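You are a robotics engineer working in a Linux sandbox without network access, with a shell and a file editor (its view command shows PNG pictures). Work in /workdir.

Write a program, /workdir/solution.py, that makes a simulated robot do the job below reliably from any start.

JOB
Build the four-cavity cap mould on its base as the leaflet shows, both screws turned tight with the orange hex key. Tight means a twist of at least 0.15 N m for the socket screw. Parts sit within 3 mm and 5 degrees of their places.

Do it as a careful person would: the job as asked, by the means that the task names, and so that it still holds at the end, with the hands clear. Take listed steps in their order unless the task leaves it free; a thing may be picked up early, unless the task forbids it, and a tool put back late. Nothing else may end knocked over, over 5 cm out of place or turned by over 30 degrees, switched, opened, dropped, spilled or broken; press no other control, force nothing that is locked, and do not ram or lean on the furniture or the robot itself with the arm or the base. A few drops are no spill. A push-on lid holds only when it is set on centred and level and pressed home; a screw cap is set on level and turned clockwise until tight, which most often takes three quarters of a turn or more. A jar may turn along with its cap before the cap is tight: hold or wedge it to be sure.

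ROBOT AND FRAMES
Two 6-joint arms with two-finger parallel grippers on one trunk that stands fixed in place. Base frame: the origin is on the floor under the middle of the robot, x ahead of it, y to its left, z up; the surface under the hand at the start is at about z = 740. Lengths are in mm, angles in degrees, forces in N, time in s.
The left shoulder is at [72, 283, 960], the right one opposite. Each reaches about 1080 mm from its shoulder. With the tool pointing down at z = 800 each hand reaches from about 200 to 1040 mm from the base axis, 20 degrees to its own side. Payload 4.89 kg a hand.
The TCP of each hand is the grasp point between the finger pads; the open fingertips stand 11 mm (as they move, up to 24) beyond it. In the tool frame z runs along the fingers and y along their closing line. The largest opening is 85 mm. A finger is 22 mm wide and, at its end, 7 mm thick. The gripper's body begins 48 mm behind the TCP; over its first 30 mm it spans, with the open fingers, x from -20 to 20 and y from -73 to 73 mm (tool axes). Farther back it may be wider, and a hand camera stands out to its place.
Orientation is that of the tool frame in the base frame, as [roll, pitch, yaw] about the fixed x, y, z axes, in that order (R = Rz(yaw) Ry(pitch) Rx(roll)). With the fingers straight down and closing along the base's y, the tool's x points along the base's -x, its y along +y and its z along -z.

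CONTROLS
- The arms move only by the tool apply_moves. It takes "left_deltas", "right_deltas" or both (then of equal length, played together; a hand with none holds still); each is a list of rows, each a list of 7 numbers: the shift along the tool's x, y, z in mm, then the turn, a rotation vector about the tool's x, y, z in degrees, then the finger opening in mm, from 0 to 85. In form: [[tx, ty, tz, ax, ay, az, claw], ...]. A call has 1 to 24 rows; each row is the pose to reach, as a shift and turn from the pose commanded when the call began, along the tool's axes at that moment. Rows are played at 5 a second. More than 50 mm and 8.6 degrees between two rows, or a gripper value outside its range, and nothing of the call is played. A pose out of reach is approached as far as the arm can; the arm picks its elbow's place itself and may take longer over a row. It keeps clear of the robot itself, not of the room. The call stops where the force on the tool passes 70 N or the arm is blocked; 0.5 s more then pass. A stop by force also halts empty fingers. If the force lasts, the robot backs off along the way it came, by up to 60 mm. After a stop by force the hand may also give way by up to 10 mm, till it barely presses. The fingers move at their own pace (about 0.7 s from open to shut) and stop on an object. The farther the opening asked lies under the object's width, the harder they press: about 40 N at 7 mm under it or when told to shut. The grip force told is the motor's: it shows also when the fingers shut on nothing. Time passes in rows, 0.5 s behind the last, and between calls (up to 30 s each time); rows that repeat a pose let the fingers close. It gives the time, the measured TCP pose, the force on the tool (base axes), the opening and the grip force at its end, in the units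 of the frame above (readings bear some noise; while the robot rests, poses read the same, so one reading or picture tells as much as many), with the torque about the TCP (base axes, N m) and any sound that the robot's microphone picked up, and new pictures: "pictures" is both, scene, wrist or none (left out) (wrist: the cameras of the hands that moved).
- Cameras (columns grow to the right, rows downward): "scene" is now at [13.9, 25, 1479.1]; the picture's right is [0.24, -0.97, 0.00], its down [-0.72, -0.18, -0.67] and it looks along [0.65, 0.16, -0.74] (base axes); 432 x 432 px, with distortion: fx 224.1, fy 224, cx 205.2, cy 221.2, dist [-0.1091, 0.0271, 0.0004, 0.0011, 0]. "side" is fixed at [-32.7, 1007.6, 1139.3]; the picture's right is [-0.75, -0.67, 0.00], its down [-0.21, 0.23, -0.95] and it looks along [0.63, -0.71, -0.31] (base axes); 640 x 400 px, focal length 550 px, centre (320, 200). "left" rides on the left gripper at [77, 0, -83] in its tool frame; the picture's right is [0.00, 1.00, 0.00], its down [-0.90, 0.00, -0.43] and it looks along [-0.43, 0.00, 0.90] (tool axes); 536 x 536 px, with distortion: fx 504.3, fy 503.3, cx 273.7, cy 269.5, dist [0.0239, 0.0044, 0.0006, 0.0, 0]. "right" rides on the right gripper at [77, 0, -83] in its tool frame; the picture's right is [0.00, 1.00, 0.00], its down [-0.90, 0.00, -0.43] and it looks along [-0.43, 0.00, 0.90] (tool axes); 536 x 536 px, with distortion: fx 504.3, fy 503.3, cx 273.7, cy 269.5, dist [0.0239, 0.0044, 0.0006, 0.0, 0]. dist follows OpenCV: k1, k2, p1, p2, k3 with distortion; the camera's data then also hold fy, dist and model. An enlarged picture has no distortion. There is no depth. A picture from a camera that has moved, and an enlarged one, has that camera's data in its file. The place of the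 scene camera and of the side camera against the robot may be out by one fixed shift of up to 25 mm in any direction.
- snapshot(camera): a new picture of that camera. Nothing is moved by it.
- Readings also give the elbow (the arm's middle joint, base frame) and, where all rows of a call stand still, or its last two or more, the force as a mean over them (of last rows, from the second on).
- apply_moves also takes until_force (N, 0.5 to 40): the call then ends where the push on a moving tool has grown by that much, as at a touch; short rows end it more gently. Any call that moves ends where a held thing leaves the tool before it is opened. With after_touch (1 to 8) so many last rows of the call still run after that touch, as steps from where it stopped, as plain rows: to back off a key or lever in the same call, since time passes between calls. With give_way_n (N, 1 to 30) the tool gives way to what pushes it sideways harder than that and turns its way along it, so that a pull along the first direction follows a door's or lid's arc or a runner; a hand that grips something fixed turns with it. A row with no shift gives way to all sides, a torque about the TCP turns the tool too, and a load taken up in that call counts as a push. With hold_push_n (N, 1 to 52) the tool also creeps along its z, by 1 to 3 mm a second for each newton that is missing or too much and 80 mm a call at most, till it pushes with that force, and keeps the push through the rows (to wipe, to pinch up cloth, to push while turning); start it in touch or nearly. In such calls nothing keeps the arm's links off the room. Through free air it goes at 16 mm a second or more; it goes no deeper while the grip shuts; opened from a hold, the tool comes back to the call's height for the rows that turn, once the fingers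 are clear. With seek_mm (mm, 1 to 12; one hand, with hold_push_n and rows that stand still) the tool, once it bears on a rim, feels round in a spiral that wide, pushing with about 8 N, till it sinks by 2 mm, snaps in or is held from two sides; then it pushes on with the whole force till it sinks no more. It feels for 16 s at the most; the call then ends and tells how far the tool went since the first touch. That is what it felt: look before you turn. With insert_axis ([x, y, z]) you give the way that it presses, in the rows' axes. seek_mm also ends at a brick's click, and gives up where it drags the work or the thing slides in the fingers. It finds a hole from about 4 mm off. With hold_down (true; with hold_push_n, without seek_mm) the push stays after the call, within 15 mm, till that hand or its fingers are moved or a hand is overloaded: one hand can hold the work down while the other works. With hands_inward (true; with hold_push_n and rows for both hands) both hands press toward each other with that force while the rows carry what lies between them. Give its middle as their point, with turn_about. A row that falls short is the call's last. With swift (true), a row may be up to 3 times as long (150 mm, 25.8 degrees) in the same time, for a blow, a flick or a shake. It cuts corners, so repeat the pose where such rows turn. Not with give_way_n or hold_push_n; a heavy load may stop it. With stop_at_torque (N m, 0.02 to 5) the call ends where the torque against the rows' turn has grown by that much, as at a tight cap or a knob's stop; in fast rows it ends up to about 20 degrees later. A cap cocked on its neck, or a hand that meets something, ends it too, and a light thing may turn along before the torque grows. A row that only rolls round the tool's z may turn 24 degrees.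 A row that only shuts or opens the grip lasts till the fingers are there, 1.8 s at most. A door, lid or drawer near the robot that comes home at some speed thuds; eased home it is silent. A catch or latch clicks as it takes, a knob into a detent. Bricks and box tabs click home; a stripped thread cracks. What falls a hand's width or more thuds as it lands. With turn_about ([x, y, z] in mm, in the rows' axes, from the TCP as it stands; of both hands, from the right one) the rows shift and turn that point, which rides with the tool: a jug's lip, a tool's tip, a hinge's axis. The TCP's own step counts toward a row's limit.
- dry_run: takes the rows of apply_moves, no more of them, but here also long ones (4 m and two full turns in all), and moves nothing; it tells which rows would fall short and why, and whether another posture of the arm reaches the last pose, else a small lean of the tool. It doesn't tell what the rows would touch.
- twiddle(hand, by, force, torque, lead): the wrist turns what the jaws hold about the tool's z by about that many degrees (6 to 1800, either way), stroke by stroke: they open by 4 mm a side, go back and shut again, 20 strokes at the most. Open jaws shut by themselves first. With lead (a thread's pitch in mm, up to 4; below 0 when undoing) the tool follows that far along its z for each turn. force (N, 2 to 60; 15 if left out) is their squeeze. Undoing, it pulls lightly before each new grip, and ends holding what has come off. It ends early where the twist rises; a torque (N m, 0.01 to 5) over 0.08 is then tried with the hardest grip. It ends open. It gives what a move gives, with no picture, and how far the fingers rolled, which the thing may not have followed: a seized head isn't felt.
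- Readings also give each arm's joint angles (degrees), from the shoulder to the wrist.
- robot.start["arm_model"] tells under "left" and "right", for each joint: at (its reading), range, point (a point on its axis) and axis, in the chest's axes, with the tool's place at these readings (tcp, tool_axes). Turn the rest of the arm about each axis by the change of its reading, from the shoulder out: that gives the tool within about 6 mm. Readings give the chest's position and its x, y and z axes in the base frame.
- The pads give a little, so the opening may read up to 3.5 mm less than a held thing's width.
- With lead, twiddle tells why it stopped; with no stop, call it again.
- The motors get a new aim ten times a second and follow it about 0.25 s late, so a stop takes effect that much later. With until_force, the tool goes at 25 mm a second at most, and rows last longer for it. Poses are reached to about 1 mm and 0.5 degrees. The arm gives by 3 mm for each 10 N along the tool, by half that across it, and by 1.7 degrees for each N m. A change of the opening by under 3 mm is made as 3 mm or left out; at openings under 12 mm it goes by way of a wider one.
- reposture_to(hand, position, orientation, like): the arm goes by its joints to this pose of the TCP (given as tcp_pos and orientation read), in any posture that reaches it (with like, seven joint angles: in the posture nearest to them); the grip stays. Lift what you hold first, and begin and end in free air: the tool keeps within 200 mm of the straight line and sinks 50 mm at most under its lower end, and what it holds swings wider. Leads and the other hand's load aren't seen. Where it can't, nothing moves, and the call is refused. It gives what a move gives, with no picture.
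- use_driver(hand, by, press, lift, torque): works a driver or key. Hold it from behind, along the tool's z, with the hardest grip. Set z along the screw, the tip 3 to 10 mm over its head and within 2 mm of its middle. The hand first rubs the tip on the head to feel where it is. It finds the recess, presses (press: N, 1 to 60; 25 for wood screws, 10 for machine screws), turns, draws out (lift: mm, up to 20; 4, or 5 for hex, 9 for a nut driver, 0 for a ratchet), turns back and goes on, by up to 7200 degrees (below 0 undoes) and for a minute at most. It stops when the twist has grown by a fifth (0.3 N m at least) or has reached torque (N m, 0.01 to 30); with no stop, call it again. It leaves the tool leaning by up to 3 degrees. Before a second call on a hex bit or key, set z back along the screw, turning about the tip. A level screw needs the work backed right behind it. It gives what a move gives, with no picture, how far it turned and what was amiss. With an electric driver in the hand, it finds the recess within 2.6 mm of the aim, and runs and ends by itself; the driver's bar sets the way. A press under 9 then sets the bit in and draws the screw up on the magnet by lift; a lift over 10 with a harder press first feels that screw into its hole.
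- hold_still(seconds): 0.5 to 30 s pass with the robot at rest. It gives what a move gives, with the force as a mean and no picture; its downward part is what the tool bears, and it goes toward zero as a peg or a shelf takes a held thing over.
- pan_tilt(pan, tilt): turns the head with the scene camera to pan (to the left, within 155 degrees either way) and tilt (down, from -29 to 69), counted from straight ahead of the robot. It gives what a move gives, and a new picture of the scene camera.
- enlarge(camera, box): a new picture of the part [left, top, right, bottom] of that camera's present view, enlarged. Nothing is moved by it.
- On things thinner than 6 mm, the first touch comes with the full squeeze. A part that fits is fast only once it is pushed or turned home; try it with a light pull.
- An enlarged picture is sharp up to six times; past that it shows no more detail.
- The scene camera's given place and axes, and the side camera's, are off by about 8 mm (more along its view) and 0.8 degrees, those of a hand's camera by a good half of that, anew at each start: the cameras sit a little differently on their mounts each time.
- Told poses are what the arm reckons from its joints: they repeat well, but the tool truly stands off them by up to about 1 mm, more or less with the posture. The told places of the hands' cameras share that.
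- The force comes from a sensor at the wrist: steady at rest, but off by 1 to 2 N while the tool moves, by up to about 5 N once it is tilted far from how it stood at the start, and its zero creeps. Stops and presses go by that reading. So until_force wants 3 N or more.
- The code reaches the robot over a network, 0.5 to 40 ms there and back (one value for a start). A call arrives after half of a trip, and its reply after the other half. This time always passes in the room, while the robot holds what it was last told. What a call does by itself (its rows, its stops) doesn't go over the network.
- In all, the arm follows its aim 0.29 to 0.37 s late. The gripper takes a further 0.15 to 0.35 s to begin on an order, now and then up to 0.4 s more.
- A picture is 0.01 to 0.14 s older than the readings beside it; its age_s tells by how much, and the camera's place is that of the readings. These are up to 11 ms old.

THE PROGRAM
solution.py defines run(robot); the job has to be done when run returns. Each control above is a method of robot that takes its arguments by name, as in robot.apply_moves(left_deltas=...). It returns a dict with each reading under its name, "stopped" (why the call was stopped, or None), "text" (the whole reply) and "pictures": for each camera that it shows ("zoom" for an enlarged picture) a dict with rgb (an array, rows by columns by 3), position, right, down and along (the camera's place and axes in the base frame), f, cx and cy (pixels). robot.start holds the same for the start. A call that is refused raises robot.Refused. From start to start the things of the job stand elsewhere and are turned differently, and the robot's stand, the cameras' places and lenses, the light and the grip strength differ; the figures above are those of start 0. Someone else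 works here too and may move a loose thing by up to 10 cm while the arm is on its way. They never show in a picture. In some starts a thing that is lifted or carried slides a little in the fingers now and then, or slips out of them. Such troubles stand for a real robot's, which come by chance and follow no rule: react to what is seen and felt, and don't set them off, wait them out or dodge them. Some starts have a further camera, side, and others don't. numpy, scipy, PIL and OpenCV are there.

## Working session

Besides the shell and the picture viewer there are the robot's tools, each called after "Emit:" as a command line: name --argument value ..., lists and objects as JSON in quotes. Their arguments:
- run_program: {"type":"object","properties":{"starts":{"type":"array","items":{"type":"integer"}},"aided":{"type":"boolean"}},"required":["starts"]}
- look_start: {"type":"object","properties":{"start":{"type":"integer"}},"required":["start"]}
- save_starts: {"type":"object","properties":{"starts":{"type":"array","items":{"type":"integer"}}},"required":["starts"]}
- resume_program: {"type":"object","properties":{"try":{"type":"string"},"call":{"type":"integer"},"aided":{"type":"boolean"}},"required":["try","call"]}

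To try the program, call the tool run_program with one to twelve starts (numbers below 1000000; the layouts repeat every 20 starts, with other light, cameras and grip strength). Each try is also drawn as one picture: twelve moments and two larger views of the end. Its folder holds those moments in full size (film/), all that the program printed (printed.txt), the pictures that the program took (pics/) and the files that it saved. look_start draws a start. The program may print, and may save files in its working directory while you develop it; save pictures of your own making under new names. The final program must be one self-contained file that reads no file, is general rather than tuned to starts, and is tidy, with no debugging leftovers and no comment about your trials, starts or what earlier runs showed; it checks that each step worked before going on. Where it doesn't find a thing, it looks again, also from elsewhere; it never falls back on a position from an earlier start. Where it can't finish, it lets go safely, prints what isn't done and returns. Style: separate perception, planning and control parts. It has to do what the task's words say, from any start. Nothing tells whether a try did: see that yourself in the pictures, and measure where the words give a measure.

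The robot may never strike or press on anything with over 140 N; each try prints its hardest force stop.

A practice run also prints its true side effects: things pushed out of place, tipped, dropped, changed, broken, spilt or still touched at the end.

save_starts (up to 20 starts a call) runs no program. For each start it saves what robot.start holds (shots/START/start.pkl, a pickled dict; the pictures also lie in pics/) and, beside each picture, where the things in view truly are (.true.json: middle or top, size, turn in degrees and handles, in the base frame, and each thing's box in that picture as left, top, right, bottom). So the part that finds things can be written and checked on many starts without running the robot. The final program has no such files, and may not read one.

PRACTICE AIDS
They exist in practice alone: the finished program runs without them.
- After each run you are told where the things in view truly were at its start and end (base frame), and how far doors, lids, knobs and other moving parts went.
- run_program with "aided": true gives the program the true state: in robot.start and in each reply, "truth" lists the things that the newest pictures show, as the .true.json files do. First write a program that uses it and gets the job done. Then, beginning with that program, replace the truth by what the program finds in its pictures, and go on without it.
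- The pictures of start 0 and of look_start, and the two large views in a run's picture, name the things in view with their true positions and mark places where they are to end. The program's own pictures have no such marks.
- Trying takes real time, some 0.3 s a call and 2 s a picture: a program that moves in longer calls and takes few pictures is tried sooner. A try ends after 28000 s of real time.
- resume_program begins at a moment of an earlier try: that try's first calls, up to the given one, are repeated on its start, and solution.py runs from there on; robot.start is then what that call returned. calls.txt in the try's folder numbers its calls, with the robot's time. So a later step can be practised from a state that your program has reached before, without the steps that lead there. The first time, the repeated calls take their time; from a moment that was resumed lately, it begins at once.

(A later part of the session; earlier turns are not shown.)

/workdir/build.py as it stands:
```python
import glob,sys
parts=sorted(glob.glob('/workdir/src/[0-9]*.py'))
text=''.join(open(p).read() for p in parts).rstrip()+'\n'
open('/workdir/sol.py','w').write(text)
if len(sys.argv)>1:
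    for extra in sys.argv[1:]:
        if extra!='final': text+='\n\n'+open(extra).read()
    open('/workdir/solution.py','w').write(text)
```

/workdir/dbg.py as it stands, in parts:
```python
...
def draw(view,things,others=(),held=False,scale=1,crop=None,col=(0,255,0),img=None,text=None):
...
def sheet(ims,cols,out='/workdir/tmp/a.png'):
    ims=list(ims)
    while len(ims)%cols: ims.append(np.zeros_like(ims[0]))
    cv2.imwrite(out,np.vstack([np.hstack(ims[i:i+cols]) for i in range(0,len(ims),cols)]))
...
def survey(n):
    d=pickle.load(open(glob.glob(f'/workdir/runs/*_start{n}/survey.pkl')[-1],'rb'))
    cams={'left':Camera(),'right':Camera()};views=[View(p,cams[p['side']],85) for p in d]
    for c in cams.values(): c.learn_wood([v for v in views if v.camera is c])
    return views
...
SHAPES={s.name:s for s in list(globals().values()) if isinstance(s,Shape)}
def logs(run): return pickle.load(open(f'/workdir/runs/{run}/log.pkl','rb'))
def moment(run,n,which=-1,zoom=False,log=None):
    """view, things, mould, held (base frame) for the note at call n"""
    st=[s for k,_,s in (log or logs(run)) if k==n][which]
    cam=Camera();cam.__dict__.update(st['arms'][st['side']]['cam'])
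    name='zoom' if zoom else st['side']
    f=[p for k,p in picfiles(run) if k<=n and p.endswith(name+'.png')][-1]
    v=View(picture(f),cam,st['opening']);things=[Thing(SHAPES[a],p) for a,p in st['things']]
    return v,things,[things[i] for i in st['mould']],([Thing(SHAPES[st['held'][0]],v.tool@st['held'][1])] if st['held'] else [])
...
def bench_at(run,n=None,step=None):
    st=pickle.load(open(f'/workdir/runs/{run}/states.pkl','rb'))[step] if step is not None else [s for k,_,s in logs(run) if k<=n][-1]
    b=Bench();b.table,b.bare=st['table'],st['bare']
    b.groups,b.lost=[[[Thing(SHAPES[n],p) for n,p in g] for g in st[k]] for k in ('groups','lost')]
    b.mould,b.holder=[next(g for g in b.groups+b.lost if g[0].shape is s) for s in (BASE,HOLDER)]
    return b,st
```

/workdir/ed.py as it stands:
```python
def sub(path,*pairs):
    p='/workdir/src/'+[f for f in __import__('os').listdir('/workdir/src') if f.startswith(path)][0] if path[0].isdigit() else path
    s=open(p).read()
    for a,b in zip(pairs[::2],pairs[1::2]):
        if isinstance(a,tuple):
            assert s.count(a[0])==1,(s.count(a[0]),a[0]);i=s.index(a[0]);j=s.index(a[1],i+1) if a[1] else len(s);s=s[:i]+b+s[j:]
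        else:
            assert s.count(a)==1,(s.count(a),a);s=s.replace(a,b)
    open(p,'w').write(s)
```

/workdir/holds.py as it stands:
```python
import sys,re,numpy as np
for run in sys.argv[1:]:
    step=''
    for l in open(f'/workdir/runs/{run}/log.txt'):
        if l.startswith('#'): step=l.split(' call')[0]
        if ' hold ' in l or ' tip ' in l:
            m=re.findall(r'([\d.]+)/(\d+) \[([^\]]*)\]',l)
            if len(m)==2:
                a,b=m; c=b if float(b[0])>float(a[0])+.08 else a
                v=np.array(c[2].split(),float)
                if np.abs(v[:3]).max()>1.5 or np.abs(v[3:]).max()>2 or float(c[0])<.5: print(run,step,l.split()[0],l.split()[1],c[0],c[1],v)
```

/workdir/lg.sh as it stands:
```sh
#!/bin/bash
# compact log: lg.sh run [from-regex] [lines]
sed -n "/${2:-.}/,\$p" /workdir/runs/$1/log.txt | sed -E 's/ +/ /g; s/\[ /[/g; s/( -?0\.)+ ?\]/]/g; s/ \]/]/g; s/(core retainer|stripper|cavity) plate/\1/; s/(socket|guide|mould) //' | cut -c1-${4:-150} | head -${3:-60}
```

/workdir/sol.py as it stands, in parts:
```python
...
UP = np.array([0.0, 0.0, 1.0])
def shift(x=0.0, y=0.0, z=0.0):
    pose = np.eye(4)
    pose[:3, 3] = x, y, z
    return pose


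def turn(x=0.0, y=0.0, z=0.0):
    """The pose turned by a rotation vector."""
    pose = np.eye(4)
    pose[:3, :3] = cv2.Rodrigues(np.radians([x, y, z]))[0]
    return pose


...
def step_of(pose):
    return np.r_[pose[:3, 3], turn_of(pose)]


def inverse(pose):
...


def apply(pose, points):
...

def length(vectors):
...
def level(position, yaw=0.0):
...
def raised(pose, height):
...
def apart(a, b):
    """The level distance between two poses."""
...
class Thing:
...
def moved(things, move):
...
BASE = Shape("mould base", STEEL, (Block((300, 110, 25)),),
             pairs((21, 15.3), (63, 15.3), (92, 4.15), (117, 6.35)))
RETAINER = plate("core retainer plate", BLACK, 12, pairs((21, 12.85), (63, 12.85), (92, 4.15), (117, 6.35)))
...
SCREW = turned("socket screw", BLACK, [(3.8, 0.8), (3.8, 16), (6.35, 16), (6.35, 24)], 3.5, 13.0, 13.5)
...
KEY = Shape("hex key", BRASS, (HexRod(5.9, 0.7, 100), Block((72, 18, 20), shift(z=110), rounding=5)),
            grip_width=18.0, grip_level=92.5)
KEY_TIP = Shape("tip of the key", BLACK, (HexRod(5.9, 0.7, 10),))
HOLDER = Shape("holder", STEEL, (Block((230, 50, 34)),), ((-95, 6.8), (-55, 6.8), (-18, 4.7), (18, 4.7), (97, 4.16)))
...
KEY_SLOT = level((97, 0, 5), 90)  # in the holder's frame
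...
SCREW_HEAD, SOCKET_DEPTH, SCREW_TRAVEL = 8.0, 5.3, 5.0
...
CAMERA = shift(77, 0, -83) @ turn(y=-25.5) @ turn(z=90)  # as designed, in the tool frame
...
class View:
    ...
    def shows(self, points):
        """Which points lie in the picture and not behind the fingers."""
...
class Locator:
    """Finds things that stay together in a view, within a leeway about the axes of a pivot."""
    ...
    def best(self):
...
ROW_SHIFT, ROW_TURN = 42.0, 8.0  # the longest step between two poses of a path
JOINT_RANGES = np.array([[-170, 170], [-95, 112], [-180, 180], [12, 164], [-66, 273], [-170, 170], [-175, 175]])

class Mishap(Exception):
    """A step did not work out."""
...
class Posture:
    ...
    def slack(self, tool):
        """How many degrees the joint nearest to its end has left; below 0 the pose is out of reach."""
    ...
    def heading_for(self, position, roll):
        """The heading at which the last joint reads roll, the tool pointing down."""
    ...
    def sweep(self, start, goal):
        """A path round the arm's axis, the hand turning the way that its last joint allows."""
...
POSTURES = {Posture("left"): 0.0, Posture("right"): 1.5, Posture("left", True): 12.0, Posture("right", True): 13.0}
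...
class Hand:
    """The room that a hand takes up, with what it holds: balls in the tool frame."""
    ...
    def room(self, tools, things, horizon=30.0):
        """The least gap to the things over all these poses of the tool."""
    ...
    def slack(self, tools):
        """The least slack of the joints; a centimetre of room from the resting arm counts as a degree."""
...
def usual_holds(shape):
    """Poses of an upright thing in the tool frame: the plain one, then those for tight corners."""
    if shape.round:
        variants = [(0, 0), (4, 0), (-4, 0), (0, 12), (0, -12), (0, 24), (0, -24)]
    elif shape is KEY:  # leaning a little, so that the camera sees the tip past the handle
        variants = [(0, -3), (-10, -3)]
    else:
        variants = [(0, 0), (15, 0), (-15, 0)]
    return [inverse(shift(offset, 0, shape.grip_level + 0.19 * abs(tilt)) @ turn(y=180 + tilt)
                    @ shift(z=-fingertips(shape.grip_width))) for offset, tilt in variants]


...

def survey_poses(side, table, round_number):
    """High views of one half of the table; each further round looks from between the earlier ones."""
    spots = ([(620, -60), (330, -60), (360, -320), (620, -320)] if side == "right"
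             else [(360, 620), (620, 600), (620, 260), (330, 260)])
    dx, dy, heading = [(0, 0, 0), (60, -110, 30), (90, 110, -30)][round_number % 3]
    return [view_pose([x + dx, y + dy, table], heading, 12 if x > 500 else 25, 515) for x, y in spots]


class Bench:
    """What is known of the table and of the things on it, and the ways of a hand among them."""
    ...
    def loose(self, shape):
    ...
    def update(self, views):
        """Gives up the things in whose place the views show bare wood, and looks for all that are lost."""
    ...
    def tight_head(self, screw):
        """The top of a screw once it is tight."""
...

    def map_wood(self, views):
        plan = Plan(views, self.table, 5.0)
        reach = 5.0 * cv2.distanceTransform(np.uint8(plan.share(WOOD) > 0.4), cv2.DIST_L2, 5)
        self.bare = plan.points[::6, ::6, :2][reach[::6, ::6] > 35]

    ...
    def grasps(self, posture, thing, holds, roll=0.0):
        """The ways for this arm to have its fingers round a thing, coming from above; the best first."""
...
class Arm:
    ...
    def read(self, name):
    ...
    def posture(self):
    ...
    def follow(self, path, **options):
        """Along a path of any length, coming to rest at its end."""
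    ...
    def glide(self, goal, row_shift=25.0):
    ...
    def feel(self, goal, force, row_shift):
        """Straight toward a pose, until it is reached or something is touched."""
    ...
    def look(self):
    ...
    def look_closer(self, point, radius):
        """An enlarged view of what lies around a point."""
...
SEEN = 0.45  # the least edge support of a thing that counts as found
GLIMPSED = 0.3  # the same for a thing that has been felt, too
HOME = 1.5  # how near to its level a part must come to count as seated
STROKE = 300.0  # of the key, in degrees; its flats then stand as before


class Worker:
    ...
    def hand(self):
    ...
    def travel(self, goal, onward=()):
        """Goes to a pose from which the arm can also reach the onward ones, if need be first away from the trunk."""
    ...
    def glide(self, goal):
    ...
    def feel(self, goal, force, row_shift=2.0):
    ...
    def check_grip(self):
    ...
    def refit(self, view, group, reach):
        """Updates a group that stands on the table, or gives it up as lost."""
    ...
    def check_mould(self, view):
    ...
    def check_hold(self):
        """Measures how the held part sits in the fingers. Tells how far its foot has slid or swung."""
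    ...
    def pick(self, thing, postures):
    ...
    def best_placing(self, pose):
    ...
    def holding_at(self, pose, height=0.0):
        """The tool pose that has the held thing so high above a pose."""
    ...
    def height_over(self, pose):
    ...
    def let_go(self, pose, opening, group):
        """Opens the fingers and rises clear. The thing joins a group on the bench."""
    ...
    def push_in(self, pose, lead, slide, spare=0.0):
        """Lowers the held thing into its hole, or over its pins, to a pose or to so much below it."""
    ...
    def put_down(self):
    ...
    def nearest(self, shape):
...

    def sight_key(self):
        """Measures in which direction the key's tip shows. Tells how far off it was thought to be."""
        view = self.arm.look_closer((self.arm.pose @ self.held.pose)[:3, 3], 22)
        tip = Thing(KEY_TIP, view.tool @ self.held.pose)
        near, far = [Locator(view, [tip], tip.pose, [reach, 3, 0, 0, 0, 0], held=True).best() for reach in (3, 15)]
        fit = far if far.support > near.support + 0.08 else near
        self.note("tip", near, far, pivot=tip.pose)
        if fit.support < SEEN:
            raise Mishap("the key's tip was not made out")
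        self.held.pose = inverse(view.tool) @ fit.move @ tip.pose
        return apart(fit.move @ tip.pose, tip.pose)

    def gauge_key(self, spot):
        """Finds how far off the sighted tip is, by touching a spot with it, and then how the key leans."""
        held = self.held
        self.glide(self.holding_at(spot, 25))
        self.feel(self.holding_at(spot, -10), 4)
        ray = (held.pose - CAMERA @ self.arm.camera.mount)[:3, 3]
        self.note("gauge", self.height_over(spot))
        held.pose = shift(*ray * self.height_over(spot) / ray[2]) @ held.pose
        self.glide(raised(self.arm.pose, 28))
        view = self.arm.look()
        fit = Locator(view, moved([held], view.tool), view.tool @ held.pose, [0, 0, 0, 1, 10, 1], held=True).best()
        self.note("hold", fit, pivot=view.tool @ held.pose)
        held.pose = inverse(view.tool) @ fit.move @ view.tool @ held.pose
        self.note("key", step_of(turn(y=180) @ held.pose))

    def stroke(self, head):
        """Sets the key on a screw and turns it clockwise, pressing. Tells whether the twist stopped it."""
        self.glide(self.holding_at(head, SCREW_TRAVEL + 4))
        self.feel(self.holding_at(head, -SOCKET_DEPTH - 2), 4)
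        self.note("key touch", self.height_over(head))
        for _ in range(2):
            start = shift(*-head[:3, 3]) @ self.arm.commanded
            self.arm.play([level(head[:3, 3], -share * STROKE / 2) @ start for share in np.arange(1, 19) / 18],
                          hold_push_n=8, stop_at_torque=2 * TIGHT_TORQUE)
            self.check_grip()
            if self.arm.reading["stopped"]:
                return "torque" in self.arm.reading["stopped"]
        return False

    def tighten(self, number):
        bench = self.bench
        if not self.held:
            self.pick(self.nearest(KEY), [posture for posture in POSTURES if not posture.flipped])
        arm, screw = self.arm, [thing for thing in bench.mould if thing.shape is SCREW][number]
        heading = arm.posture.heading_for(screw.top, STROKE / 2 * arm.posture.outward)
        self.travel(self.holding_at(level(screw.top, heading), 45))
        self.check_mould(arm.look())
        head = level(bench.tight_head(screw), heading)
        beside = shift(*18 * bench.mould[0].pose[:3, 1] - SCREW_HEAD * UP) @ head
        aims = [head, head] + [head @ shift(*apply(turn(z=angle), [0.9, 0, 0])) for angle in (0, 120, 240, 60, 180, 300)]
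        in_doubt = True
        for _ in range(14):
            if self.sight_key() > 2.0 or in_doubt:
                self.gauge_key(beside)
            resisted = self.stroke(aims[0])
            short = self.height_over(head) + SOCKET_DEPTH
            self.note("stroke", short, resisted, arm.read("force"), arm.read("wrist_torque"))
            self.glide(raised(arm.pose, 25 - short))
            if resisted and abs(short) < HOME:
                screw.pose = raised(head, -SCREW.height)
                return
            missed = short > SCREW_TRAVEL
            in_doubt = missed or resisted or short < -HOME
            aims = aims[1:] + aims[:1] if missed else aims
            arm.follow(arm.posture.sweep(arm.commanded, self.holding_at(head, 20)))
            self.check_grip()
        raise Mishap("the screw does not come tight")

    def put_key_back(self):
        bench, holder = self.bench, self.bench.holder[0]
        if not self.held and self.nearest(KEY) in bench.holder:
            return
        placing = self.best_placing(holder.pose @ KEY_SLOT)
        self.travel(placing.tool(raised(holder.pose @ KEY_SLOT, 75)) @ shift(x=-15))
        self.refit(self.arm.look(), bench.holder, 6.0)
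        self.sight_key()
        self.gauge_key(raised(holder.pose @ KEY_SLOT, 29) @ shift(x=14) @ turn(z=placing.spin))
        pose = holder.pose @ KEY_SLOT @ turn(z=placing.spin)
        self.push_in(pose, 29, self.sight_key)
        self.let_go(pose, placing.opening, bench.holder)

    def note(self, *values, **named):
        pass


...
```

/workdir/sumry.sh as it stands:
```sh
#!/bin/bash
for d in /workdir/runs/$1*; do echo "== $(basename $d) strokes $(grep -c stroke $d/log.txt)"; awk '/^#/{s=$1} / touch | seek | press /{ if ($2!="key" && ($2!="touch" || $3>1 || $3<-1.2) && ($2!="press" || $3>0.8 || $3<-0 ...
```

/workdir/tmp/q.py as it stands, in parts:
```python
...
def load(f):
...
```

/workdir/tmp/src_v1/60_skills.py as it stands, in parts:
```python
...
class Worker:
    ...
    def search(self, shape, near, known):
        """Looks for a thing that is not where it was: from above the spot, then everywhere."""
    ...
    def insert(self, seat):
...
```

Emit:
run_program --starts '[46,50,51,52]'

```text
start 46: the program ran to its end; ended at 850 s after 423 calls; force stops 0; side effects: none; picture: runs/031_start46/film.png
truly, at the start (base frame, mm): mould base middle [511.0, 185.0, 752.0], turned -95.0 degrees; core retainer plate middle [366.0, 428.0, 746.0], turned 92.0 degrees; stripper plate middle [471.0, 546.0, 746.0], turned -95.0 degrees; cavity plate middle [597.0, 504.0, 753.0], turned -99.0 degrees; core middle [377.0, 80.0, 764.0], turned 93.0 degrees; stripper ring middle [350.0, -255.0, 746.0], turned 79.0 degrees; core middle [396.0, 15.0, 764.0], turned 121.0 degrees; stripper ring middle [493.0, -165.0, 746.0], turned -100.0 degrees; core middle [320.0, 94.0, 764.0], turned -149.0 degrees; stripper ring middle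 [408.0, -221.0, 746.0], turned 29.0 degrees; core middle [624.0, 97.0, 764.0], turned 112.0 degrees; stripper ring middle [556.0, -154.0, 746.0], turned 131.0 degrees; guide pillar middle [636.0, -24.0, 783.0], turned -81.0 degrees; guide bush middle [625.0, 262.0, 756.0], turned 57.0 degrees; guide pillar middle [642.0, -63.0, 783.0], turned -81.0 degrees; guide bush middle [407.0, 252.0, 756.0], turned -125.0 degrees
truly, at the end (base frame, mm): mould base middle [511.0, 185.0, 752.0], turned -96.0 degrees; core retainer plate middle [512.0, 186.0, 771.0], turned 84.0 degrees; stripper plate middle [471.0, 546.0, 746.0], turned -95.0 degrees; cavity plate middle [597.0, 504.0, 753.0], turned -99.0 degrees; core middle [506.0, 123.0, 783.0], turned 28.0 degrees; stripper ring middle [350.0, -255.0, 746.0], turned 79.0 degrees; core middle [514.0, 206.0, 783.0], turned -128.0 degrees; stripper ring middle [493.0, -165.0, 746.0], turned -100.0 degrees; core middle [518.0, 248.0, 783.0], turned -38.0 degrees; stripper ring middle [408.0, -221.0, 746.0], turned 29.0 degrees; core middle [510.0, 165.0, 783.0], turned 31.0 degrees; stripper ring middle [556.0, -154.0, 746.0], turned 131.0 degrees; guide pillar middle [636.0, -24.0, 783.0], turned -81.0 degrees; guide bush middle [625.0, 262.0, 756.0], turned 57.0 degrees; guide pillar middle [642.0, -63.0, 783.0], turned -81.0 degrees; guide bush middle [407.0, 252.0, 756.0], turned -125.0 degrees
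the key's tip was not made out; trying again
the key's tip was not made out; trying again
the key's tip was not made out; trying again
the key's tip was not made out; trying again
the key's tip was not made out; trying again
the key's tip was not made out; trying again
the key's tip was not made out; trying again
Stopped: the hex key slipped out of the fingers. Not done: tighten a screw, put the key back, fit the guide pillar, fit the guide pillar, fit the stripper plate, fit the stripper ring, fit the strippe | seeks 0 | real 1468 s

start 50: the program ran to its end; ended at 1121 s after 648 calls; force stops 0; side effects: none; picture: runs/031_start50/film.png
truly, at the start (base frame, mm): mould base middle [489.0, 202.0, 752.0], turned 119.0 degrees; core retainer plate middle [270.0, 485.0, 746.0], turned -95.0 degrees; stripper plate middle [393.0, 559.0, 746.0], turned -82.0 degrees; cavity plate middle [590.0, 604.0, 753.0], turned 135.0 degrees; core middle [364.0, -9.0, 764.0], turned -89.0 degrees; stripper ring middle [268.0, 125.0, 746.0], turned -9.0 degrees; core middle [220.0, -119.0, 764.0], turned 109.0 degrees; stripper ring middle [251.0, 29.0, 746.0], turned -85.0 degrees; core middle [310.0, -85.0, 764.0], turned 87.0 degrees; stripper ring middle [389.0, -93.0, 746.0], turned 50.0 degrees; core middle [250.0, -181.0, 764.0], turned -127.0 degrees; stripper ring middle [329.0, 110.0, 746.0], turned 115.0 degrees; guide pillar middle [532.0, -12.0, 783.0], turned -97.0 degrees; guide bush middle [307.0, 190.0, 756.0], turned 75.0 degrees; guide pillar middle [527.0, -52.0, 783.0], turned -97.0 degrees; guide bush middle [308.0, 280.0, 756.0], turned 87.0 degrees
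truly, at the end (base frame, mm): mould base middle [489.0, 202.0, 752.0], turned 119.0 degrees; core retainer plate middle [489.0, 202.0, 771.0], turned 118.0 degrees; stripper plate middle [489.0, 202.0, 783.0], turned -62.0 degrees; cavity plate middle [489.0, 202.0, 802.0], turned 119.0 degrees; core middle [519.0, 146.0, 783.0], turned -106.0 degrees; stripper ring middle [499.0, 183.0, 791.0], turned 7.0 degrees; core middle [479.0, 220.0, 783.0], turned 107.0 degrees; stripper ring middle [479.0, 220.0, 791.0], turned -107.0 degrees; core middle [499.0, 183.0, 783.0], turned 70.0 degrees; stripper ring middle [459.0, 257.0, 791.0], turned 36.0 degrees; core middle [459.0, 257.0, 783.0], turned -129.0 degrees; stripper ring middle [519.0, 146.0, 791.0], turned 83.0 degrees; guide pillar middle [433.0, 304.0, 783.0], turned -121.0 degrees; guide bush middle [433.0, 305.0, 809.0], turned 28.0 degrees; guide pillar middle [545.0, 99.0, 783.0], turned -61.0 degrees; guide bush middle [545.0, 99.0, 809.0], turned 26.0 degrees
The mould is built. | seeks 0 | real 1954 s

start 51: the program ran to its end; ended at 1208 s after 671 calls; force stops 0; side effects: none; picture: runs/031_start51/film.png
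truly, at the start (base frame, mm): mould base middle [432.0, 231.0, 752.0], turned -90.0 degrees; core retainer plate middle [293.0, 360.0, 746.0], turned 88.0 degrees; stripper plate middle [323.0, 648.0, 746.0], turned -91.0 degrees; cavity plate middle [534.0, 587.0, 753.0], turned 75.0 degrees; core middle [219.0, 57.0, 764.0], turned -92.0 degrees; stripper ring middle [572.0, 252.0, 746.0], turned -150.0 degrees; core middle [382.0, -131.0, 764.0], turned -32.0 degrees; stripper ring middle [242.0, 191.0, 746.0], turned 175.0 degrees; core middle [477.0, -200.0, 764.0], turned 153.0 degrees; stripper ring middle [433.0, 6.0, 746.0], turned -140.0 degrees; core middle [278.0, -217.0, 764.0], turned 156.0 degrees; stripper ring middle [352.0, 13.0, 746.0], turned 124.0 degrees; guide pillar middle [532.0, 55.0, 783.0], turned -87.0 degrees; guide bush middle [553.0, 117.0, 756.0], turned -70.0 degrees; guide pillar middle [535.0, 15.0, 783.0], turned -87.0 degrees; guide bush middle [412.0, -55.0, 756.0], turned -14.0 degrees
truly, at the end (base frame, mm): mould base middle [431.0, 230.0, 752.0], turned -90.0 degrees; core retainer plate middle [432.0, 230.0, 771.0], turned 90.0 degrees; stripper plate middle [431.0, 230.0, 783.0], turned -90.0 degrees; cavity plate middle [431.0, 230.0, 802.0], turned 90.0 degrees; core middle [431.0, 167.0, 783.0], turned -137.0 degrees; stripper ring middle [431.0, 168.0, 791.0], turned 119.0 degrees; core middle [431.0, 209.0, 783.0], turned -78.0 degrees; stripper ring middle [432.0, 251.0, 791.0], turned 108.0 degrees; core middle [431.0, 251.0, 783.0], turned -126.0 degrees; stripper ring middle [432.0, 209.0, 791.0], turned -171.0 degrees; core middle [431.0, 293.0, 783.0], turned 144.0 degrees; stripper ring middle [432.0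, 293.0, 791.0], turned 76.0 degrees; guide pillar middle [431.0, 113.0, 783.0], turned -148.0 degrees; guide bush middle [431.0, 113.0, 809.0], turned -70.0 degrees; guide pillar middle [432.0, 347.0, 783.0], turned -91.0 degrees; guide bush middle [432.0, 348.0, 809.0], turned 121.0 degrees
The mould is built. | seeks 0 | real 2103 s

start 52: the program ran to its end; ended at 672 s after 357 calls; force stops 0; side effects: none; picture: runs/031_start52/film.png
truly, at the start (base frame, mm): mould base middle [343.0, 121.0, 752.0], turned 34.0 degrees; core retainer plate middle [268.0, 528.0, 746.0], turned -72.0 degrees; stripper plate middle [398.0, 423.0, 746.0], turned -88.0 degrees; cavity plate middle [539.0, 506.0, 753.0], turned -95.0 degrees; core middle [538.0, 131.0, 764.0], turned 132.0 degrees; stripper ring middle [392.0, -315.0, 746.0], turned -126.0 degrees; core middle [252.0, -140.0, 764.0], turned 122.0 degrees; stripper ring middle [318.0, -379.0, 746.0], turned 124.0 degrees; core middle [279.0, -258.0, 764.0], turned 109.0 degrees; stripper ring middle [596.0, -383.0, 746.0], turned 65.0 degrees; core middle [310.0, -102.0, 764.0], turned 70.0 degrees; stripper ring middle [353.0, -217.0, 746.0], turned 106.0 degrees; guide pillar middle [515.0, -120.0, 783.0], turned -90.0 degrees; guide bush middle [432.0, -255.0, 756.0], turned -36.0 degrees; guide pillar middle [515.0, -160.0, 783.0], turned -90.0 degrees; guide bush middle [551.0, -49.0, 756.0], turned -148.0 degrees
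truly, at the end (base frame, mm): mould base middle [343.0, 121.0, 752.0], turned 34.0 degrees; core retainer plate middle [343.0, 120.0, 771.0], turned -146.0 degrees; stripper plate middle [398.0, 423.0, 746.0], turned -88.0 degrees; cavity plate middle [539.0, 506.0, 753.0], turned -95.0 degrees; core middle [360.0, 133.0, 783.0], turned -179.0 degrees; stripper ring middle [392.0, -315.0, 746.0], turned -126.0 degrees; core middle [326.0, 109.0, 783.0], turned -143.0 degrees; stripper ring middle [318.0, -379.0, 746.0], turned 124.0 degrees; core middle [395.0, 156.0, 783.0], turned -142.0 degrees; stripper ring middle [596.0, -383.0, 746.0], turned 65.0 degrees; core middle [291.0, 85.0, 783.0], turned 163.0 degrees; stripper ring middle [353.0, -217.0, 746.0], turned 106.0 degrees; guide pillar middle [515.0, -120.0, 783.0], turned -93.0 degrees; guide bush middle [432.0, -255.0, 756.0], turned -36.0 degrees; guide pillar middle [515.0, -160.0, 783.0], turned -90.0 degrees; guide bush middle [551.0, -49.0, 756.0], turned -148.0 degrees
the key's tip was not made out; trying again
the key's tip was not made out; trying again
the key's tip was not made out; trying again
the key's tip was not made out; trying again
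the key's tip was not made out; trying again
the key's tip was not made out; trying again
the hex key slipped out of the fingers; trying again
CRASH Traceback (most recent call last):
IndexError: list index out of range | seeks 0 | real 1171 s
```

```bash
cd /workdir && ./sumry.sh 031
```

```text
== 031_start46 strokes 13
#3 1.16; 
   ! 419 stopped in row 7 (right hand): the held thing left the tool; the commanded pose is now the measured one
031_start46 #3 fit the core 147 hold 0.62 194 [ 0.59  0.14  2.56  0.08 -0.12  0.  ]
031_start46 #4 fit the core 167 hold 0.64 194 [0.54 0.13 3.07 0.03 0.08 0.  ]
031_start46 #8 tighten a screw 259 tip 0.52 47 [-14.2   -0.57   0.     0.     0.     0.  ]
031_start46 #8 tighten a screw 271 tip 0.78 45 [7.94 0.67 0.   0.   0.   0.  ]
031_start46 #9 tighten a screw 355 tip 0.49 45 [-0.05 -0.01  0.    0.    0.    0.  ]
031_start46 #9 tighten a screw 363 tip 0.37 45 [-9.34 -0.19  0.    0.    0.    0.  ]
031_start46 #9 tighten a screw 367 tip 0.31 45 [0.68 0.06 0.   0.   0.   0.  ]
031_start46 #9 tighten a screw 372 tip 0.35 45 [0.63 0.07 0.   0.   0.   0.  ]
031_start46 #9 tighten a screw 377 tip 0.31 45 [0.64 0.04 0.   0.   0.   0.  ]
031_start46 #9 tighten a screw 382 tip 0.34 45 [0.58 0.06 0.   0.   0.   0.  ]
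031_start46 #9 tighten a screw 387 tip 0.46 45 [-13.94   0.51   0.     0.     0.     0.  ]
031_start46 #9 tighten a screw 399 tip 0.53 47 [-6.75 -1.16  0.    0.    0.    0.  ]
031_start46 #9 tighten a screw 411 tip 0.36 47 [-0.61 -2.89  0.    0.    0.    0.  ]
031_start46 #9 tighten a screw 416 tip 0.36 47 [-1.04 -2.77  0.    0.    0.    0.  ]
== 031_start50 strokes 11
#17 1.04; 
031_start50 #8 tighten a screw 239 tip 0.82 46 [ 1.94 -0.52  0.    0.    0.    0.  ]
031_start50 #9 tighten a screw 297 tip 0.61 46 [-6.88  0.71  0.    0.    0.    0.  ]
031_start50 #9 tighten a screw 309 tip 0.73 48 [7.09 0.09 0.   0.   0.   0.  ]
031_start50 #9 tighten a screw 333 tip 0.55 47 [-7.21 -0.32  0.    0.    0.    0.  ]
031_start50 #9 tighten a screw 345 tip 0.78 48 [6.59 0.66 0.   0.   0.   0.  ]
== 031_start51 strokes 14
#1 5.42; #14 press -0.93; #16 press -1.03; #17 press -0.82; 
031_start51 #8 tighten a screw 256 tip 0.56 46 [2.22 0.   0.   0.   0.   0.  ]
031_start51 #9 tighten a screw 330 tip 0.64 45 [-2.34  0.21  0.    0.    0.    0.  ]
== 031_start52 strokes 9

   ! 350 stopped in row 11 (left hand): the held thing left the tool; the commanded pose is now the measured one
031_start52 #9 tighten a screw 292 tip 0.51 45 [-5.16 -0.03  0.    0.    0.    0.  ]
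031_start52 #9 tighten a screw 304 tip 0.45 45 [-5.73 -0.04  0.    0.    0.    0.  ]
031_start52 #9 tighten a screw 316 tip 0.19 45 [-0.22  3.18  0.    0.    0.    0.  ]
031_start52 #9 tighten a screw 320 tip 0.40 45 [9.78 3.33 0.   0.   0.   0.  ]
031_start52 #9 tighten a screw 324 tip 0.37 45 [9.66 3.2  0.   0.   0.   0.  ]
031_start52 #9 tighten a screw 328 tip 0.45 46 [-15.59  -0.24   0.     0.     0.     0.  ]
031_start52 #9 tighten a screw 340 tip 0.41 45 [-7.08 -1.67  0.    0.    0.    0.  ]
031_start52 #9 tighten a screw 344 tip 0.21 47 [11.79 -3.37  0.    0.    0.    0.  ]
031_start52 #9 tighten a screw 348 tip 0.34 47 [ 5.39 -4.22  0.    0.    0.    0.  ]
```

```bash
cd /workdir && ./lg.sh 031_start52 '^#9' 34 130; cat > tmp/t.py <<'EOF'
import sys; sys.path.insert(0,'/workdir')
from dbg import *
ims=[]
for run,ns in (('031_start46',[259,271,355,363,367]),('031_start52',[285,292,304,316,320]),('031_start50',[297,309,333,345,239])):
    for n in ns:
        n=min([k for k,w,_ in logs(run) if w==('tip',)],key=lambda k:abs(k-n))
        v,things,mould,held=moment(run,n,zoom=True)
        im=draw(v,held,held=True,scale=1,col=(255,0,255),text=f'{run} {n}')
        ims.append(cv2.resize(im,(330,330),interpolation=cv2.INTER_AREA))
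sheet(ims,5)
EOF
python3 tmp/t.py
```

```text
#9 tighten a screw call 275 t 497.1 left
 279 refit base 0.69/868 [0.13 -0.04 -0.01 0. 0. 0.05]
 279 own 0.77/194 [0.32 0.2 -0.01 0. 0. -0.05]
 279 trim core retainer 0.72/265 [-0.54 -1.14 0.01 0.01 0. 0.2]
 280 tip 0.52/44 [0.66 0.05] 0.52/44 [0.66 0.05]
 282 gauge 10.58
 284 hold 0.76/100 [0. 0. 0. 0.45 -2.51 -0.17]
 284 key [0.28 -0.13 -128.16 -0.21 -0.09 -0.18]
 286 key touch 4.94
 288 stroke 8.95 False [0.9 1.2 7.1] [0.01 0.09]
 292 tip 0.42/45 [-0.14 0.01] 0.51/45 [-5.16 -0.03]
 294 gauge 0.05
 296 hold 0.54/109 [0. 0. 0. 0.18 2.51 0.73]
 296 key [-4.86 -0.15 -128.23 -0.03 2.42 0.55]
 298 key touch 3.69
 300 stroke 8.10 False [-0.5 1.4 7.5] [0.07 0.25 -0.01]
 304 tip 0.20/44 [2.43 2.91] 0.45/45 [-5.73 -0.04]
 306 gauge 5.30
 308 hold 0.50/115 [0. 0. 0. -0.17 3.92 -0.56]
 308 key [-8.97 -0.23 -133.28 -0.23 6.33 -0.01]
 310 key touch -6.86
 312 stroke -3.54 False [1.5 -1.1 6.4] [-0.28 0.03 0.04]
 316 tip 0.19/45 [-0.22 3.18] 0.25/46 [-13.74 -0.56]
the key's tip was not made out; trying again
#9 tighten a screw call 316 t 602.8 left
 319 refit base 0.72/875 [-0.1 0.14 0.01 -0.01 0. -0.05]
 319 own 0.80/188 [-0.09 0.31 0.01 0. 0. -0.04]
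 319 trim core retainer 0.73/264 [0.01 -0.14 0. 0.01 0. 0.05]
 320 tip 0.08/46 [-0.12 -0.11] 0.40/45 [9.78 3.33]
the key's tip was not made out; trying again
 323 refit holder 0.75/335 [-0.05 -0.01 0. -0.01 0. -0.1]
 323 own 0.89/209 [-0.04 -0.15 0. -0.01 0. -0.07]
 324 tip 0.05/46 [-0.32 -0.31] 0.37/45 [9.66 3.2]
the key's tip was not made out; trying again
```

View /workdir/tmp/a.png

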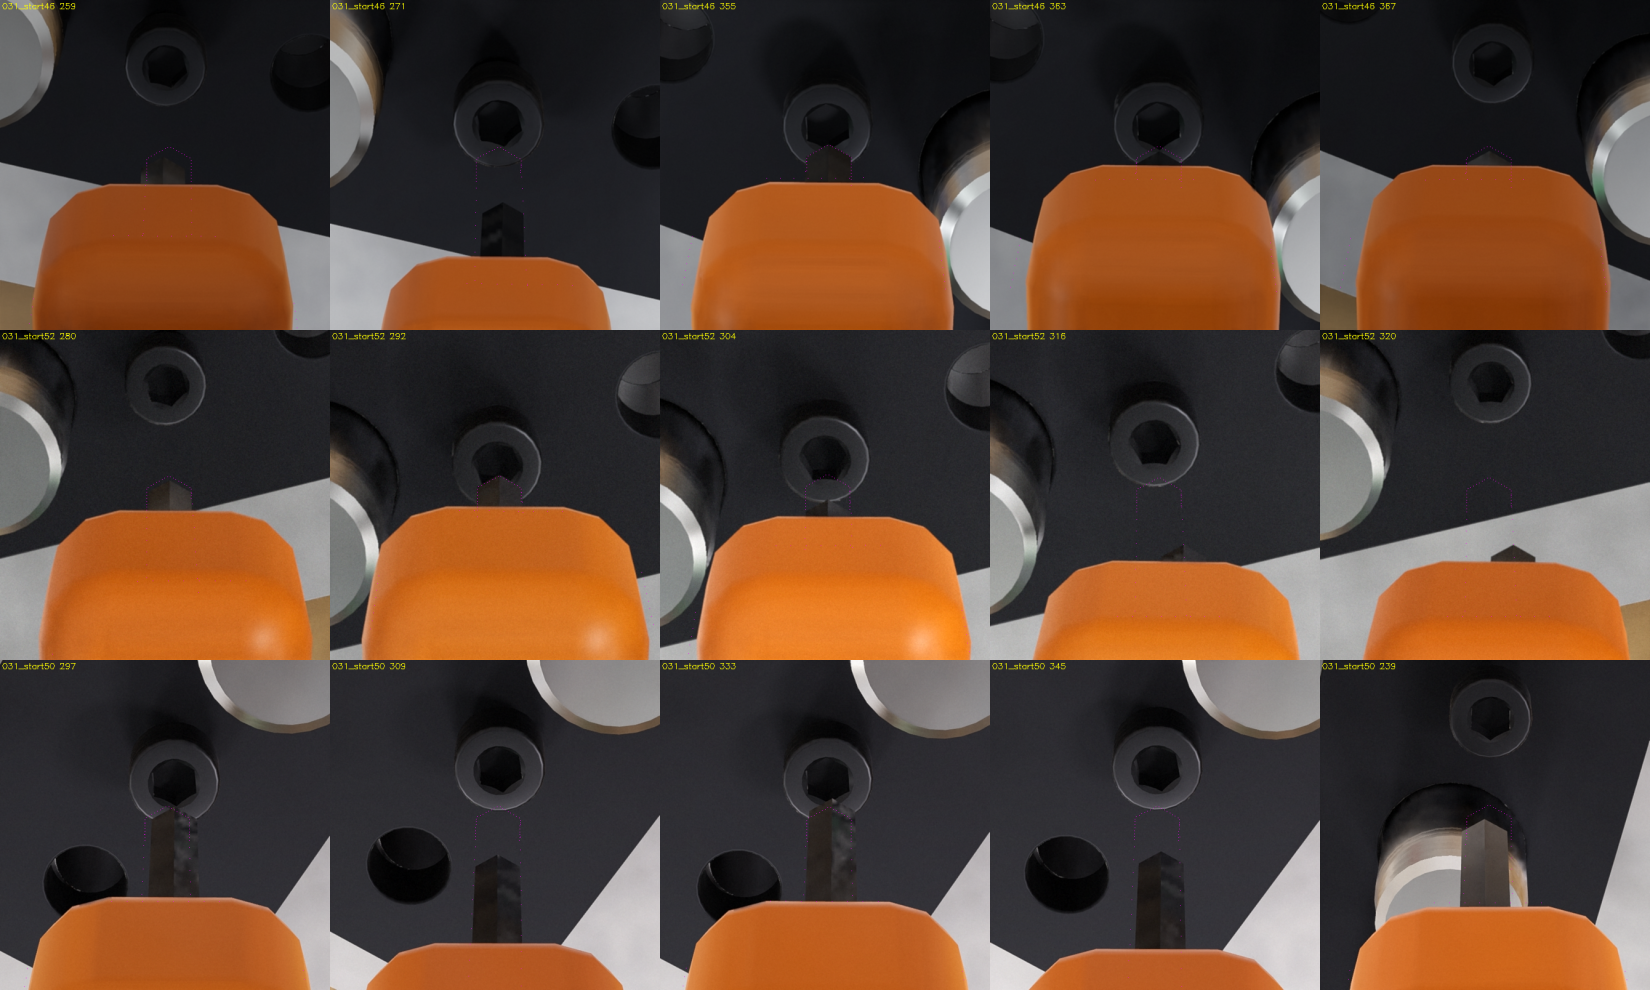

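```bash
cd /workdir && grep -A22 CRASH runs/031_start52/log.txt | cut -c1-200; grep -h " key \[\| gauge" runs/031_start46/log.txt runs/031_start51/log.txt| sed -E 's/ +/ /g' | tr '\n' ';'; echo; ./lg.sh 031_start51 '^#8' 70 100 | grep "stroke\|^#" | cut -c1-40 | tr '\n' ';'
```

```text
CRASH Traceback (most recent call last):
  File "solution.py", line 1961, in run
    _run(Counted(robot))
    ~~~~^^^^^^^^^^^^^^^^
  File "solution.py", line 1847, in run
    persist(worker, steps[0][1])
    ~~~~~~~^^^^^^^^^^^^^^^^^^^^^
  File "solution.py", line 1823, in persist
    worker.look_over(worker.arm.pose[:3, 3])
    ~~~~~~~~~~~~~~~~^^^^^^^^^^^^^^^^^^^^^^^^
  File "solution.py", line 1454, in look_over
    bench.update(views)
    ~~~~~~~~~~~~^^^^^^^
  File "solution.py", line 1137, in update
    found = discover(views, self.lost, self.table, self.things)
  File "solution.py", line 836, in discover
    candidates += large_candidates(views, group, table)
                  ~~~~~~~~~~~~~~~~^^^^^^^^^^^^^^^^^^^^^
  File "solution.py", line 766, in large_candidates
    markers = {shape, [thing.shape for thing in group if thing.shape.holes and not thing.shape.round][-1]}
                      ~~~~~~~~~~~~~~~~~~~~~~~~~~~~~~~~~~~~~~~~~~~~~~~~~~~~~~~~~~~~~~~~~~~~~~~~~~~~~~~^^^^
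IndexError: list index out of range

 261 gauge -4.93; 263 key [ -20.82 -0.54 -111.73 -0.89 7.99 -0.79]; 273 gauge 15.46; 275 key [ -8.24 -0.03 -128.31 0.21 3.59 0.44]; 317 gauge 5.02; 319 key [ -6.37 -0.02 -133.35 -0.18 2.7 -0.06]; 329 gauge -0.13; 331 key [ -6.56 -0.09 -133.22 0.02 2.51 1.1 ]; 389 gauge -6.91; 391 key [ -22.27 0.09 -125.69 -0.63 6.74 -0.2 ]; 401 gauge -2.33; 403 key [ -29.48 -1.02 -122.56 -1.36 12.01 -0.22]; 238 gauge -0.41; 240 key [ -4.84 -0.64 -117.61 -0.28 2.45 -0.03]; 258 gauge 5.27; 260 key [ -0.82 -0.03 -122.98 0.01 0.01 -0.08]; 288 gauge -0.02; 290 key [ -1.07 -0.25 -122.96 0.01 0.11 0.23]; 332 gauge 1.98; 334 key [ -4.22 -0.39 -124.93 -0.07 1.66 0.28]; 344 gauge 0.06; 346 key [ -4.48 -0.05 -124.98 0.11 1.81 0.33]; 364 gauge 2.79; 366 key [ -3.75 0.13 -127.77 0.32 1.36 -0.06]; 377 gauge 0.43; 379 key [ -3.78 0.28 -128.19 0.32 1.57 0.08];
#8 tighten a screw call 223 t 372.9 left; 244 stroke 4.28 False [0.8 1.8 7.7] [0.; 252 stroke 2.98 False [-0.6 1.8 4.9] [0; 264 stroke 2.11 False [-2.5 2.4 8.5] [0; 272 stroke 1.30 False [-0.9 2.7 8.3] [0; 280 stroke 0.31 True [0. 0.3 1.] [-0.02;#9 tighten a screw call 281 t 518.0 left; 294 stroke 4.50 False [-1.3 2.9 7.6] [0; 302 stroke 3.51 False [-1.1 3.3 7.6] [0; 310 stroke 2.29 False [-1. 2.9 5.5] [0.; 318 stroke 1.30 False [-1.6 3.7 6.2] [0; 326 stroke 0.30 False [0.4 5.1 8.] [0.3; 338 stroke 2.36 True [-0.3 0.5 0.4] [-0; 350 stroke 5.00 False [-0.8 0. 10.1] [-; 358 stroke 8.01 False [0.1 1.5 7.1] [-0;
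```

```bash
cd /workdir && cat > tmp/e.py <<'EOF'
import sys; sys.path.insert(0,'/workdir')
from ed import sub
sub('40','[(0, -3), (-10, -3)]','[(0, -8), (-6, -5), (-12, -3)]',
'''def survey_poses(''','''def key_before(spot, hold, height):
    """The pose of an upright key, its tip so high, at which the camera sees the tip against a spot."""
    ray = spot[:3, :3] @ apply(inverse(hold), CAMERA[:3, 3])
    return shift(*ray * height / ray[2]) @ spot


def survey_poses(''')
sub('60',
('    def sight_key(self','    def stroke('),
'''    def sight_key(self):
        """Measures in which direction the key's tip shows. Tells how far off it was thought to be."""
        held, before = self.held, self.held.pose
        for _ in range(2):
            view = self.arm.look_closer((self.arm.pose @ held.pose)[:3, 3], 25)
            tip = Thing(KEY_TIP, view.tool @ held.pose)
            near, far = [Locator(view, [tip], tip.pose, [*reach, 0, 0, 0, 0], held=True).best()
                         for reach in ((3, 3), (15, 5))]
            fit = far if far.support > near.support + 0.08 else near
            self.note("tip", near, far, pivot=tip.pose)
            if fit.support >= PLAIN:
                held.pose = inverse(view.tool) @ fit.move @ tip.pose
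                return apart(held.pose, before)
            self.check_hold()
        raise Mishap("the key's tip was not made out")

    def gauge_key(self, spot):
        """Finds how far off the sighted tip is, by touching a spot with it, and then how the key leans."""
        held = self.held
        self.glide(self.holding_at(spot, 25))
        self.feel(self.holding_at(spot, -10), 4)
        ray = (held.pose - CAMERA @ self.arm.camera.mount)[:3, 3]
        self.note("gauge", self.height_over(spot))
        held.pose = shift(*ray * self.height_over(spot) / (spot[:3, :3] @ held.pose[:3, :3].T @ -ray)[2]) @ held.pose
        self.glide(raised(self.arm.pose, SIGHTING_HEIGHT))
        view = self.arm.look()
        fit = Locator(view, moved([held], view.tool), view.tool @ held.pose, [0, 0, 0, 1, 10, 1], held=True).best()
        self.note("hold", fit, pivot=view.tool @ held.pose)
        held.pose = inverse(view.tool) @ fit.move @ view.tool @ held.pose
        self.note("key", step_of(turn(y=180) @ held.pose))

    def sighting_pose(self, spot):
        return self.holding_at(key_before(spot, self.held.pose, SIGHTING_HEIGHT))

''',
('    def tighten(self','    def note('),
'''    def tighten(self, number):
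        bench = self.bench
        if not self.held:
            self.pick(self.nearest(KEY), [posture for posture in POSTURES if not posture.flipped])
        arm, screw = self.arm, [thing for thing in bench.mould if thing.shape is SCREW][number]
        heading = arm.posture.heading_for(screw.top, STROKE / 2 * arm.posture.outward)
        self.travel(raised(self.sighting_pose(level(bench.ledge(screw), heading)), 50))
        self.check_mould(arm.look())
        head, ledge = level(bench.tight_head(screw), heading), level(bench.ledge(screw), heading)
        aims = [head, head] + [head @ shift(*apply(turn(z=angle), [0.9, 0, 0])) for angle in (0, 120, 240, 60, 180, 300)]
        in_doubt = True
        for _ in range(14):
            arm.follow(arm.posture.sweep(arm.commanded, self.sighting_pose(ledge)))
            self.check_grip()
            if self.sight_key() > 1.2 or in_doubt:
                self.gauge_key(ledge)
            if length((self.held.pose - usual_holds(KEY)[0])[:3, 3]) > 11:
                self.put_key_back()
                raise Mishap("the key has slid in the fingers")
            resisted = self.stroke(aims[0])
            short = self.height_over(head) + SOCKET_DEPTH
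            self.note("stroke", short, resisted, arm.read("force"), arm.read("wrist_torque"))
            self.glide(raised(arm.pose, 28 - short))
            if resisted and abs(short) < HOME:
                screw.pose = raised(head, -SCREW.height)
                return
            missed = short > SCREW_TRAVEL
            in_doubt = missed or resisted or short < -HOME
            aims = aims[1:] + aims[:1] if missed else aims
        raise Mishap("the screw does not come tight")

    def put_key_back(self):
        bench, holder = self.bench, self.bench.holder[0]
        if not self.held and self.nearest(KEY) in bench.holder:
            return
        placing = self.best_placing(holder.pose @ KEY_SLOT)
        middle = level(HOLDER.height * UP, 90 + placing.spin)
        self.travel(raised(self.sighting_pose(holder.pose @ middle), 20))
        self.refit(self.arm.look(), bench.holder, 6.0)
        with suppress(Mishap):
            self.sight_key()
        self.gauge_key(holder.pose @ middle)
        pose = holder.pose @ KEY_SLOT @ turn(z=placing.spin)
        self.push_in(pose, 29, lambda: 0.0)
        self.let_go(pose, placing.opening, bench.holder)

''',
'''GLIMPSED = 0.3''','''PLAIN = 0.55  # the same for a thing against a clear background
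GLIMPSED = 0.3''',
'''STROKE = 300.0''','''SIGHTING_HEIGHT = 40.0  # of the key's tip over the light face against which it is seen
STROKE = 300.0''')
sub('40','''    def map_wood(''','''    def ledge(self, screw):
        """A spot on the bare top of the base, beside a screw."""
        return self.tight_head(screw) + self.mould[0].pose[:3, :3] @ [0, 42, -RETAINER.height - SCREW_HEAD]

    def map_wood(''')
EOF
python3 tmp/e.py && python3 build.py dev.py && python3 -c "
from dbg import *
for h in usual_holds(KEY): print(h[:3,3])
for r in ['027_start40','027_start43','027_start44','027_start45','031_start46','031_start50','031_start51','031_start52']:
    b,st=bench_at(r,step=8);k=b.loose(KEY)[0];out=[]
    for P in list(POSTURES)[:2]:
        g=b.grasps(P,k,usual_holds(KEY))[:1]
        if not g: out.append(None);continue
        g=g[0];hand=Hand(P,18,Thing(KEY,g.hold));sl=[]
        for s in [t for t in b.mould if t.shape is SCREW]:
            hd=P.heading_for(s.top,150*P.outward)
            tools=[level(b.tight_head(s),hd-a)@inverse(g.hold) for a in range(0,301,20)]+[raised(key_before(level(b.ledge(s),hd),g.hold,40)@inverse(g.hold),50)]
            sl+=[round(hand.slack(tools)),round(Hand(P,18).room(tools,b.things,100))]
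        out.append((P.side,round(g.cost,1),round(g.hold[0,3]),sl))
    print(r,out)
"
```

```text
[ 13.09   0.   117.61]
[  2.17   0.   118.12]
[ -7.11   0.   118.07]
027_start40 [('left', np.float64(1.6), 13, [22, 70, 23, 70]), ('right', np.float64(2.7), 13, [23, 70, -12, 70])]
027_start43 [('left', np.float64(1.6), 13, [21, 70, 22, 70]), ('right', np.float64(2.8), 13, [16, 70, -12, 70])]
027_start44 [None, ('right', np.float64(2.8), 13, [16, 70, 23, 70])]
027_start45 [('left', np.float64(1.9), 13, [15, 70, 18, 70]), ('right', np.float64(2.7), 13, [3, 70, 19, 70])]
031_start46 [('left', np.float64(3.2), 13, [21, 70, 22, 70]), ('right', np.float64(2.7), 13, [23, 70, 15, 70])]
031_start50 [('left', np.float64(1.8), 13, [19, 70, 18, 70]), ('right', np.float64(2.8), 13, [23, 70, 8, 70])]
031_start51 [('left', np.float64(1.7), 13, [21, 70, 19, 70]), ('right', np.float64(2.8), 13, [5, 70, 15, 70])]
031_start52 [('left', np.float64(2.3), 13, [22, 70, 22, 70]), ('right', np.float64(2.7), 13, [12, 70, 14, 70])]
```

```bash
cd /workdir && ls runs/*/survey.pkl | wc -l; cat > tmp/mk.py <<'EOF'
import sys; sys.path.insert(0,'/workdir')
from dbg import *
import re
from multiprocessing import Pool
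def one(f):
    n=int(re.search(r'start(\d+)',f)[1]); t=time.time()
    views=survey(n); b=Bench(); b.update(views); b.map_wood(views)
    print(n,[g[0].shape.name for g in b.lost],round(time.time()-t),flush=True)
    return n%20,dict(groups=[[(t.shape.name,t.pose) for t in g] for g in b.groups],bare=b.bare)
if __name__=='__main__':
    cv2.setNumThreads(1)
    pickle.dump(dict(Pool(2).map(one,sorted(glob.glob('/workdir/runs/*/survey.pkl')))),open('/workdir/tmp/layouts.pkl','wb'))
EOF
OMP_NUM_THREADS=1 python3 tmp/mk.py 2>&1 | tr '\n' ';'
cat >> dbg.py <<'EOF'

def layout(n):
    st=pickle.load(open('/workdir/tmp/layouts.pkl','rb'))[n]
    b=Bench();b.bare=st['bare'];b.groups,b.lost=[[Thing(SHAPES[a],p) for a,p in g] for g in st['groups']],[]
    b.mould,b.holder=[next(g for g in b.groups if g[0].shape is s) for s in (BASE,HOLDER)]
    return b
EOF
```

```text
6
20 [] 39;22 [] 54;27 [] 40;28 [] 42;29 [] 46;39 [] 40;
```

```bash
cd /workdir && cat > tmp/e.py <<'EOF'
import sys; sys.path.insert(0,'/workdir')
from ed import sub
sub('40','''def key_before(''','''def stroke_start(posture, spot):
    """An upright key at a spot, turned as far back as the hand has to be before a stroke."""
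    return level(spot, posture.heading_for(spot, STROKE / 2 * posture.outward))


def can_stroke(posture, head):
    start, grip = stroke_start(posture, head), inverse(usual_holds(KEY)[0])
    tools = [start @ level(height * UP, -angle) @ grip for angle in np.linspace(0, STROKE, 11) for height in (0, 30)]
    return Hand(posture, KEY.grip_width).slack(tools) > 1


def key_before(''',
'''JOINT_RANGES =''','''STROKE = 300.0  # of the key; its flats then stand as before
JOINT_RANGES =''')
sub('60',
'''STROKE = 300.0  # of the key, in degrees; its flats then stand as before
''','',
('''        bench = self.bench
        if not self.held:
            self.pick(self.nearest(KEY)''','''        aims = '''),
'''        bench = self.bench
        screw = [thing for thing in bench.mould if thing.shape is SCREW][number]
        able = [posture for posture in POSTURES if can_stroke(posture, screw.top)]
        if not self.held or self.arm.posture not in able:
            self.put_down()
            self.pick(self.nearest(KEY), able)
        arm = self.arm
        self.travel(raised(self.sighting_pose(stroke_start(arm.posture, bench.ledge(screw))), 30))
        self.check_mould(arm.look())
        head, ledge = [stroke_start(arm.posture, spot) for spot in (bench.tight_head(screw), bench.ledge(screw))]
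''')
sub('30','''        markers = {shape, [thing.shape for thing in group if thing.shape.holes and not thing.shape.round][-1]}''',
'''        markers = {shape, *[thing.shape for thing in group if thing.shape.holes and not thing.shape.round][-1:]}''')
EOF
python3 tmp/e.py && python3 build.py dev.py
```

```text
(no output)
```

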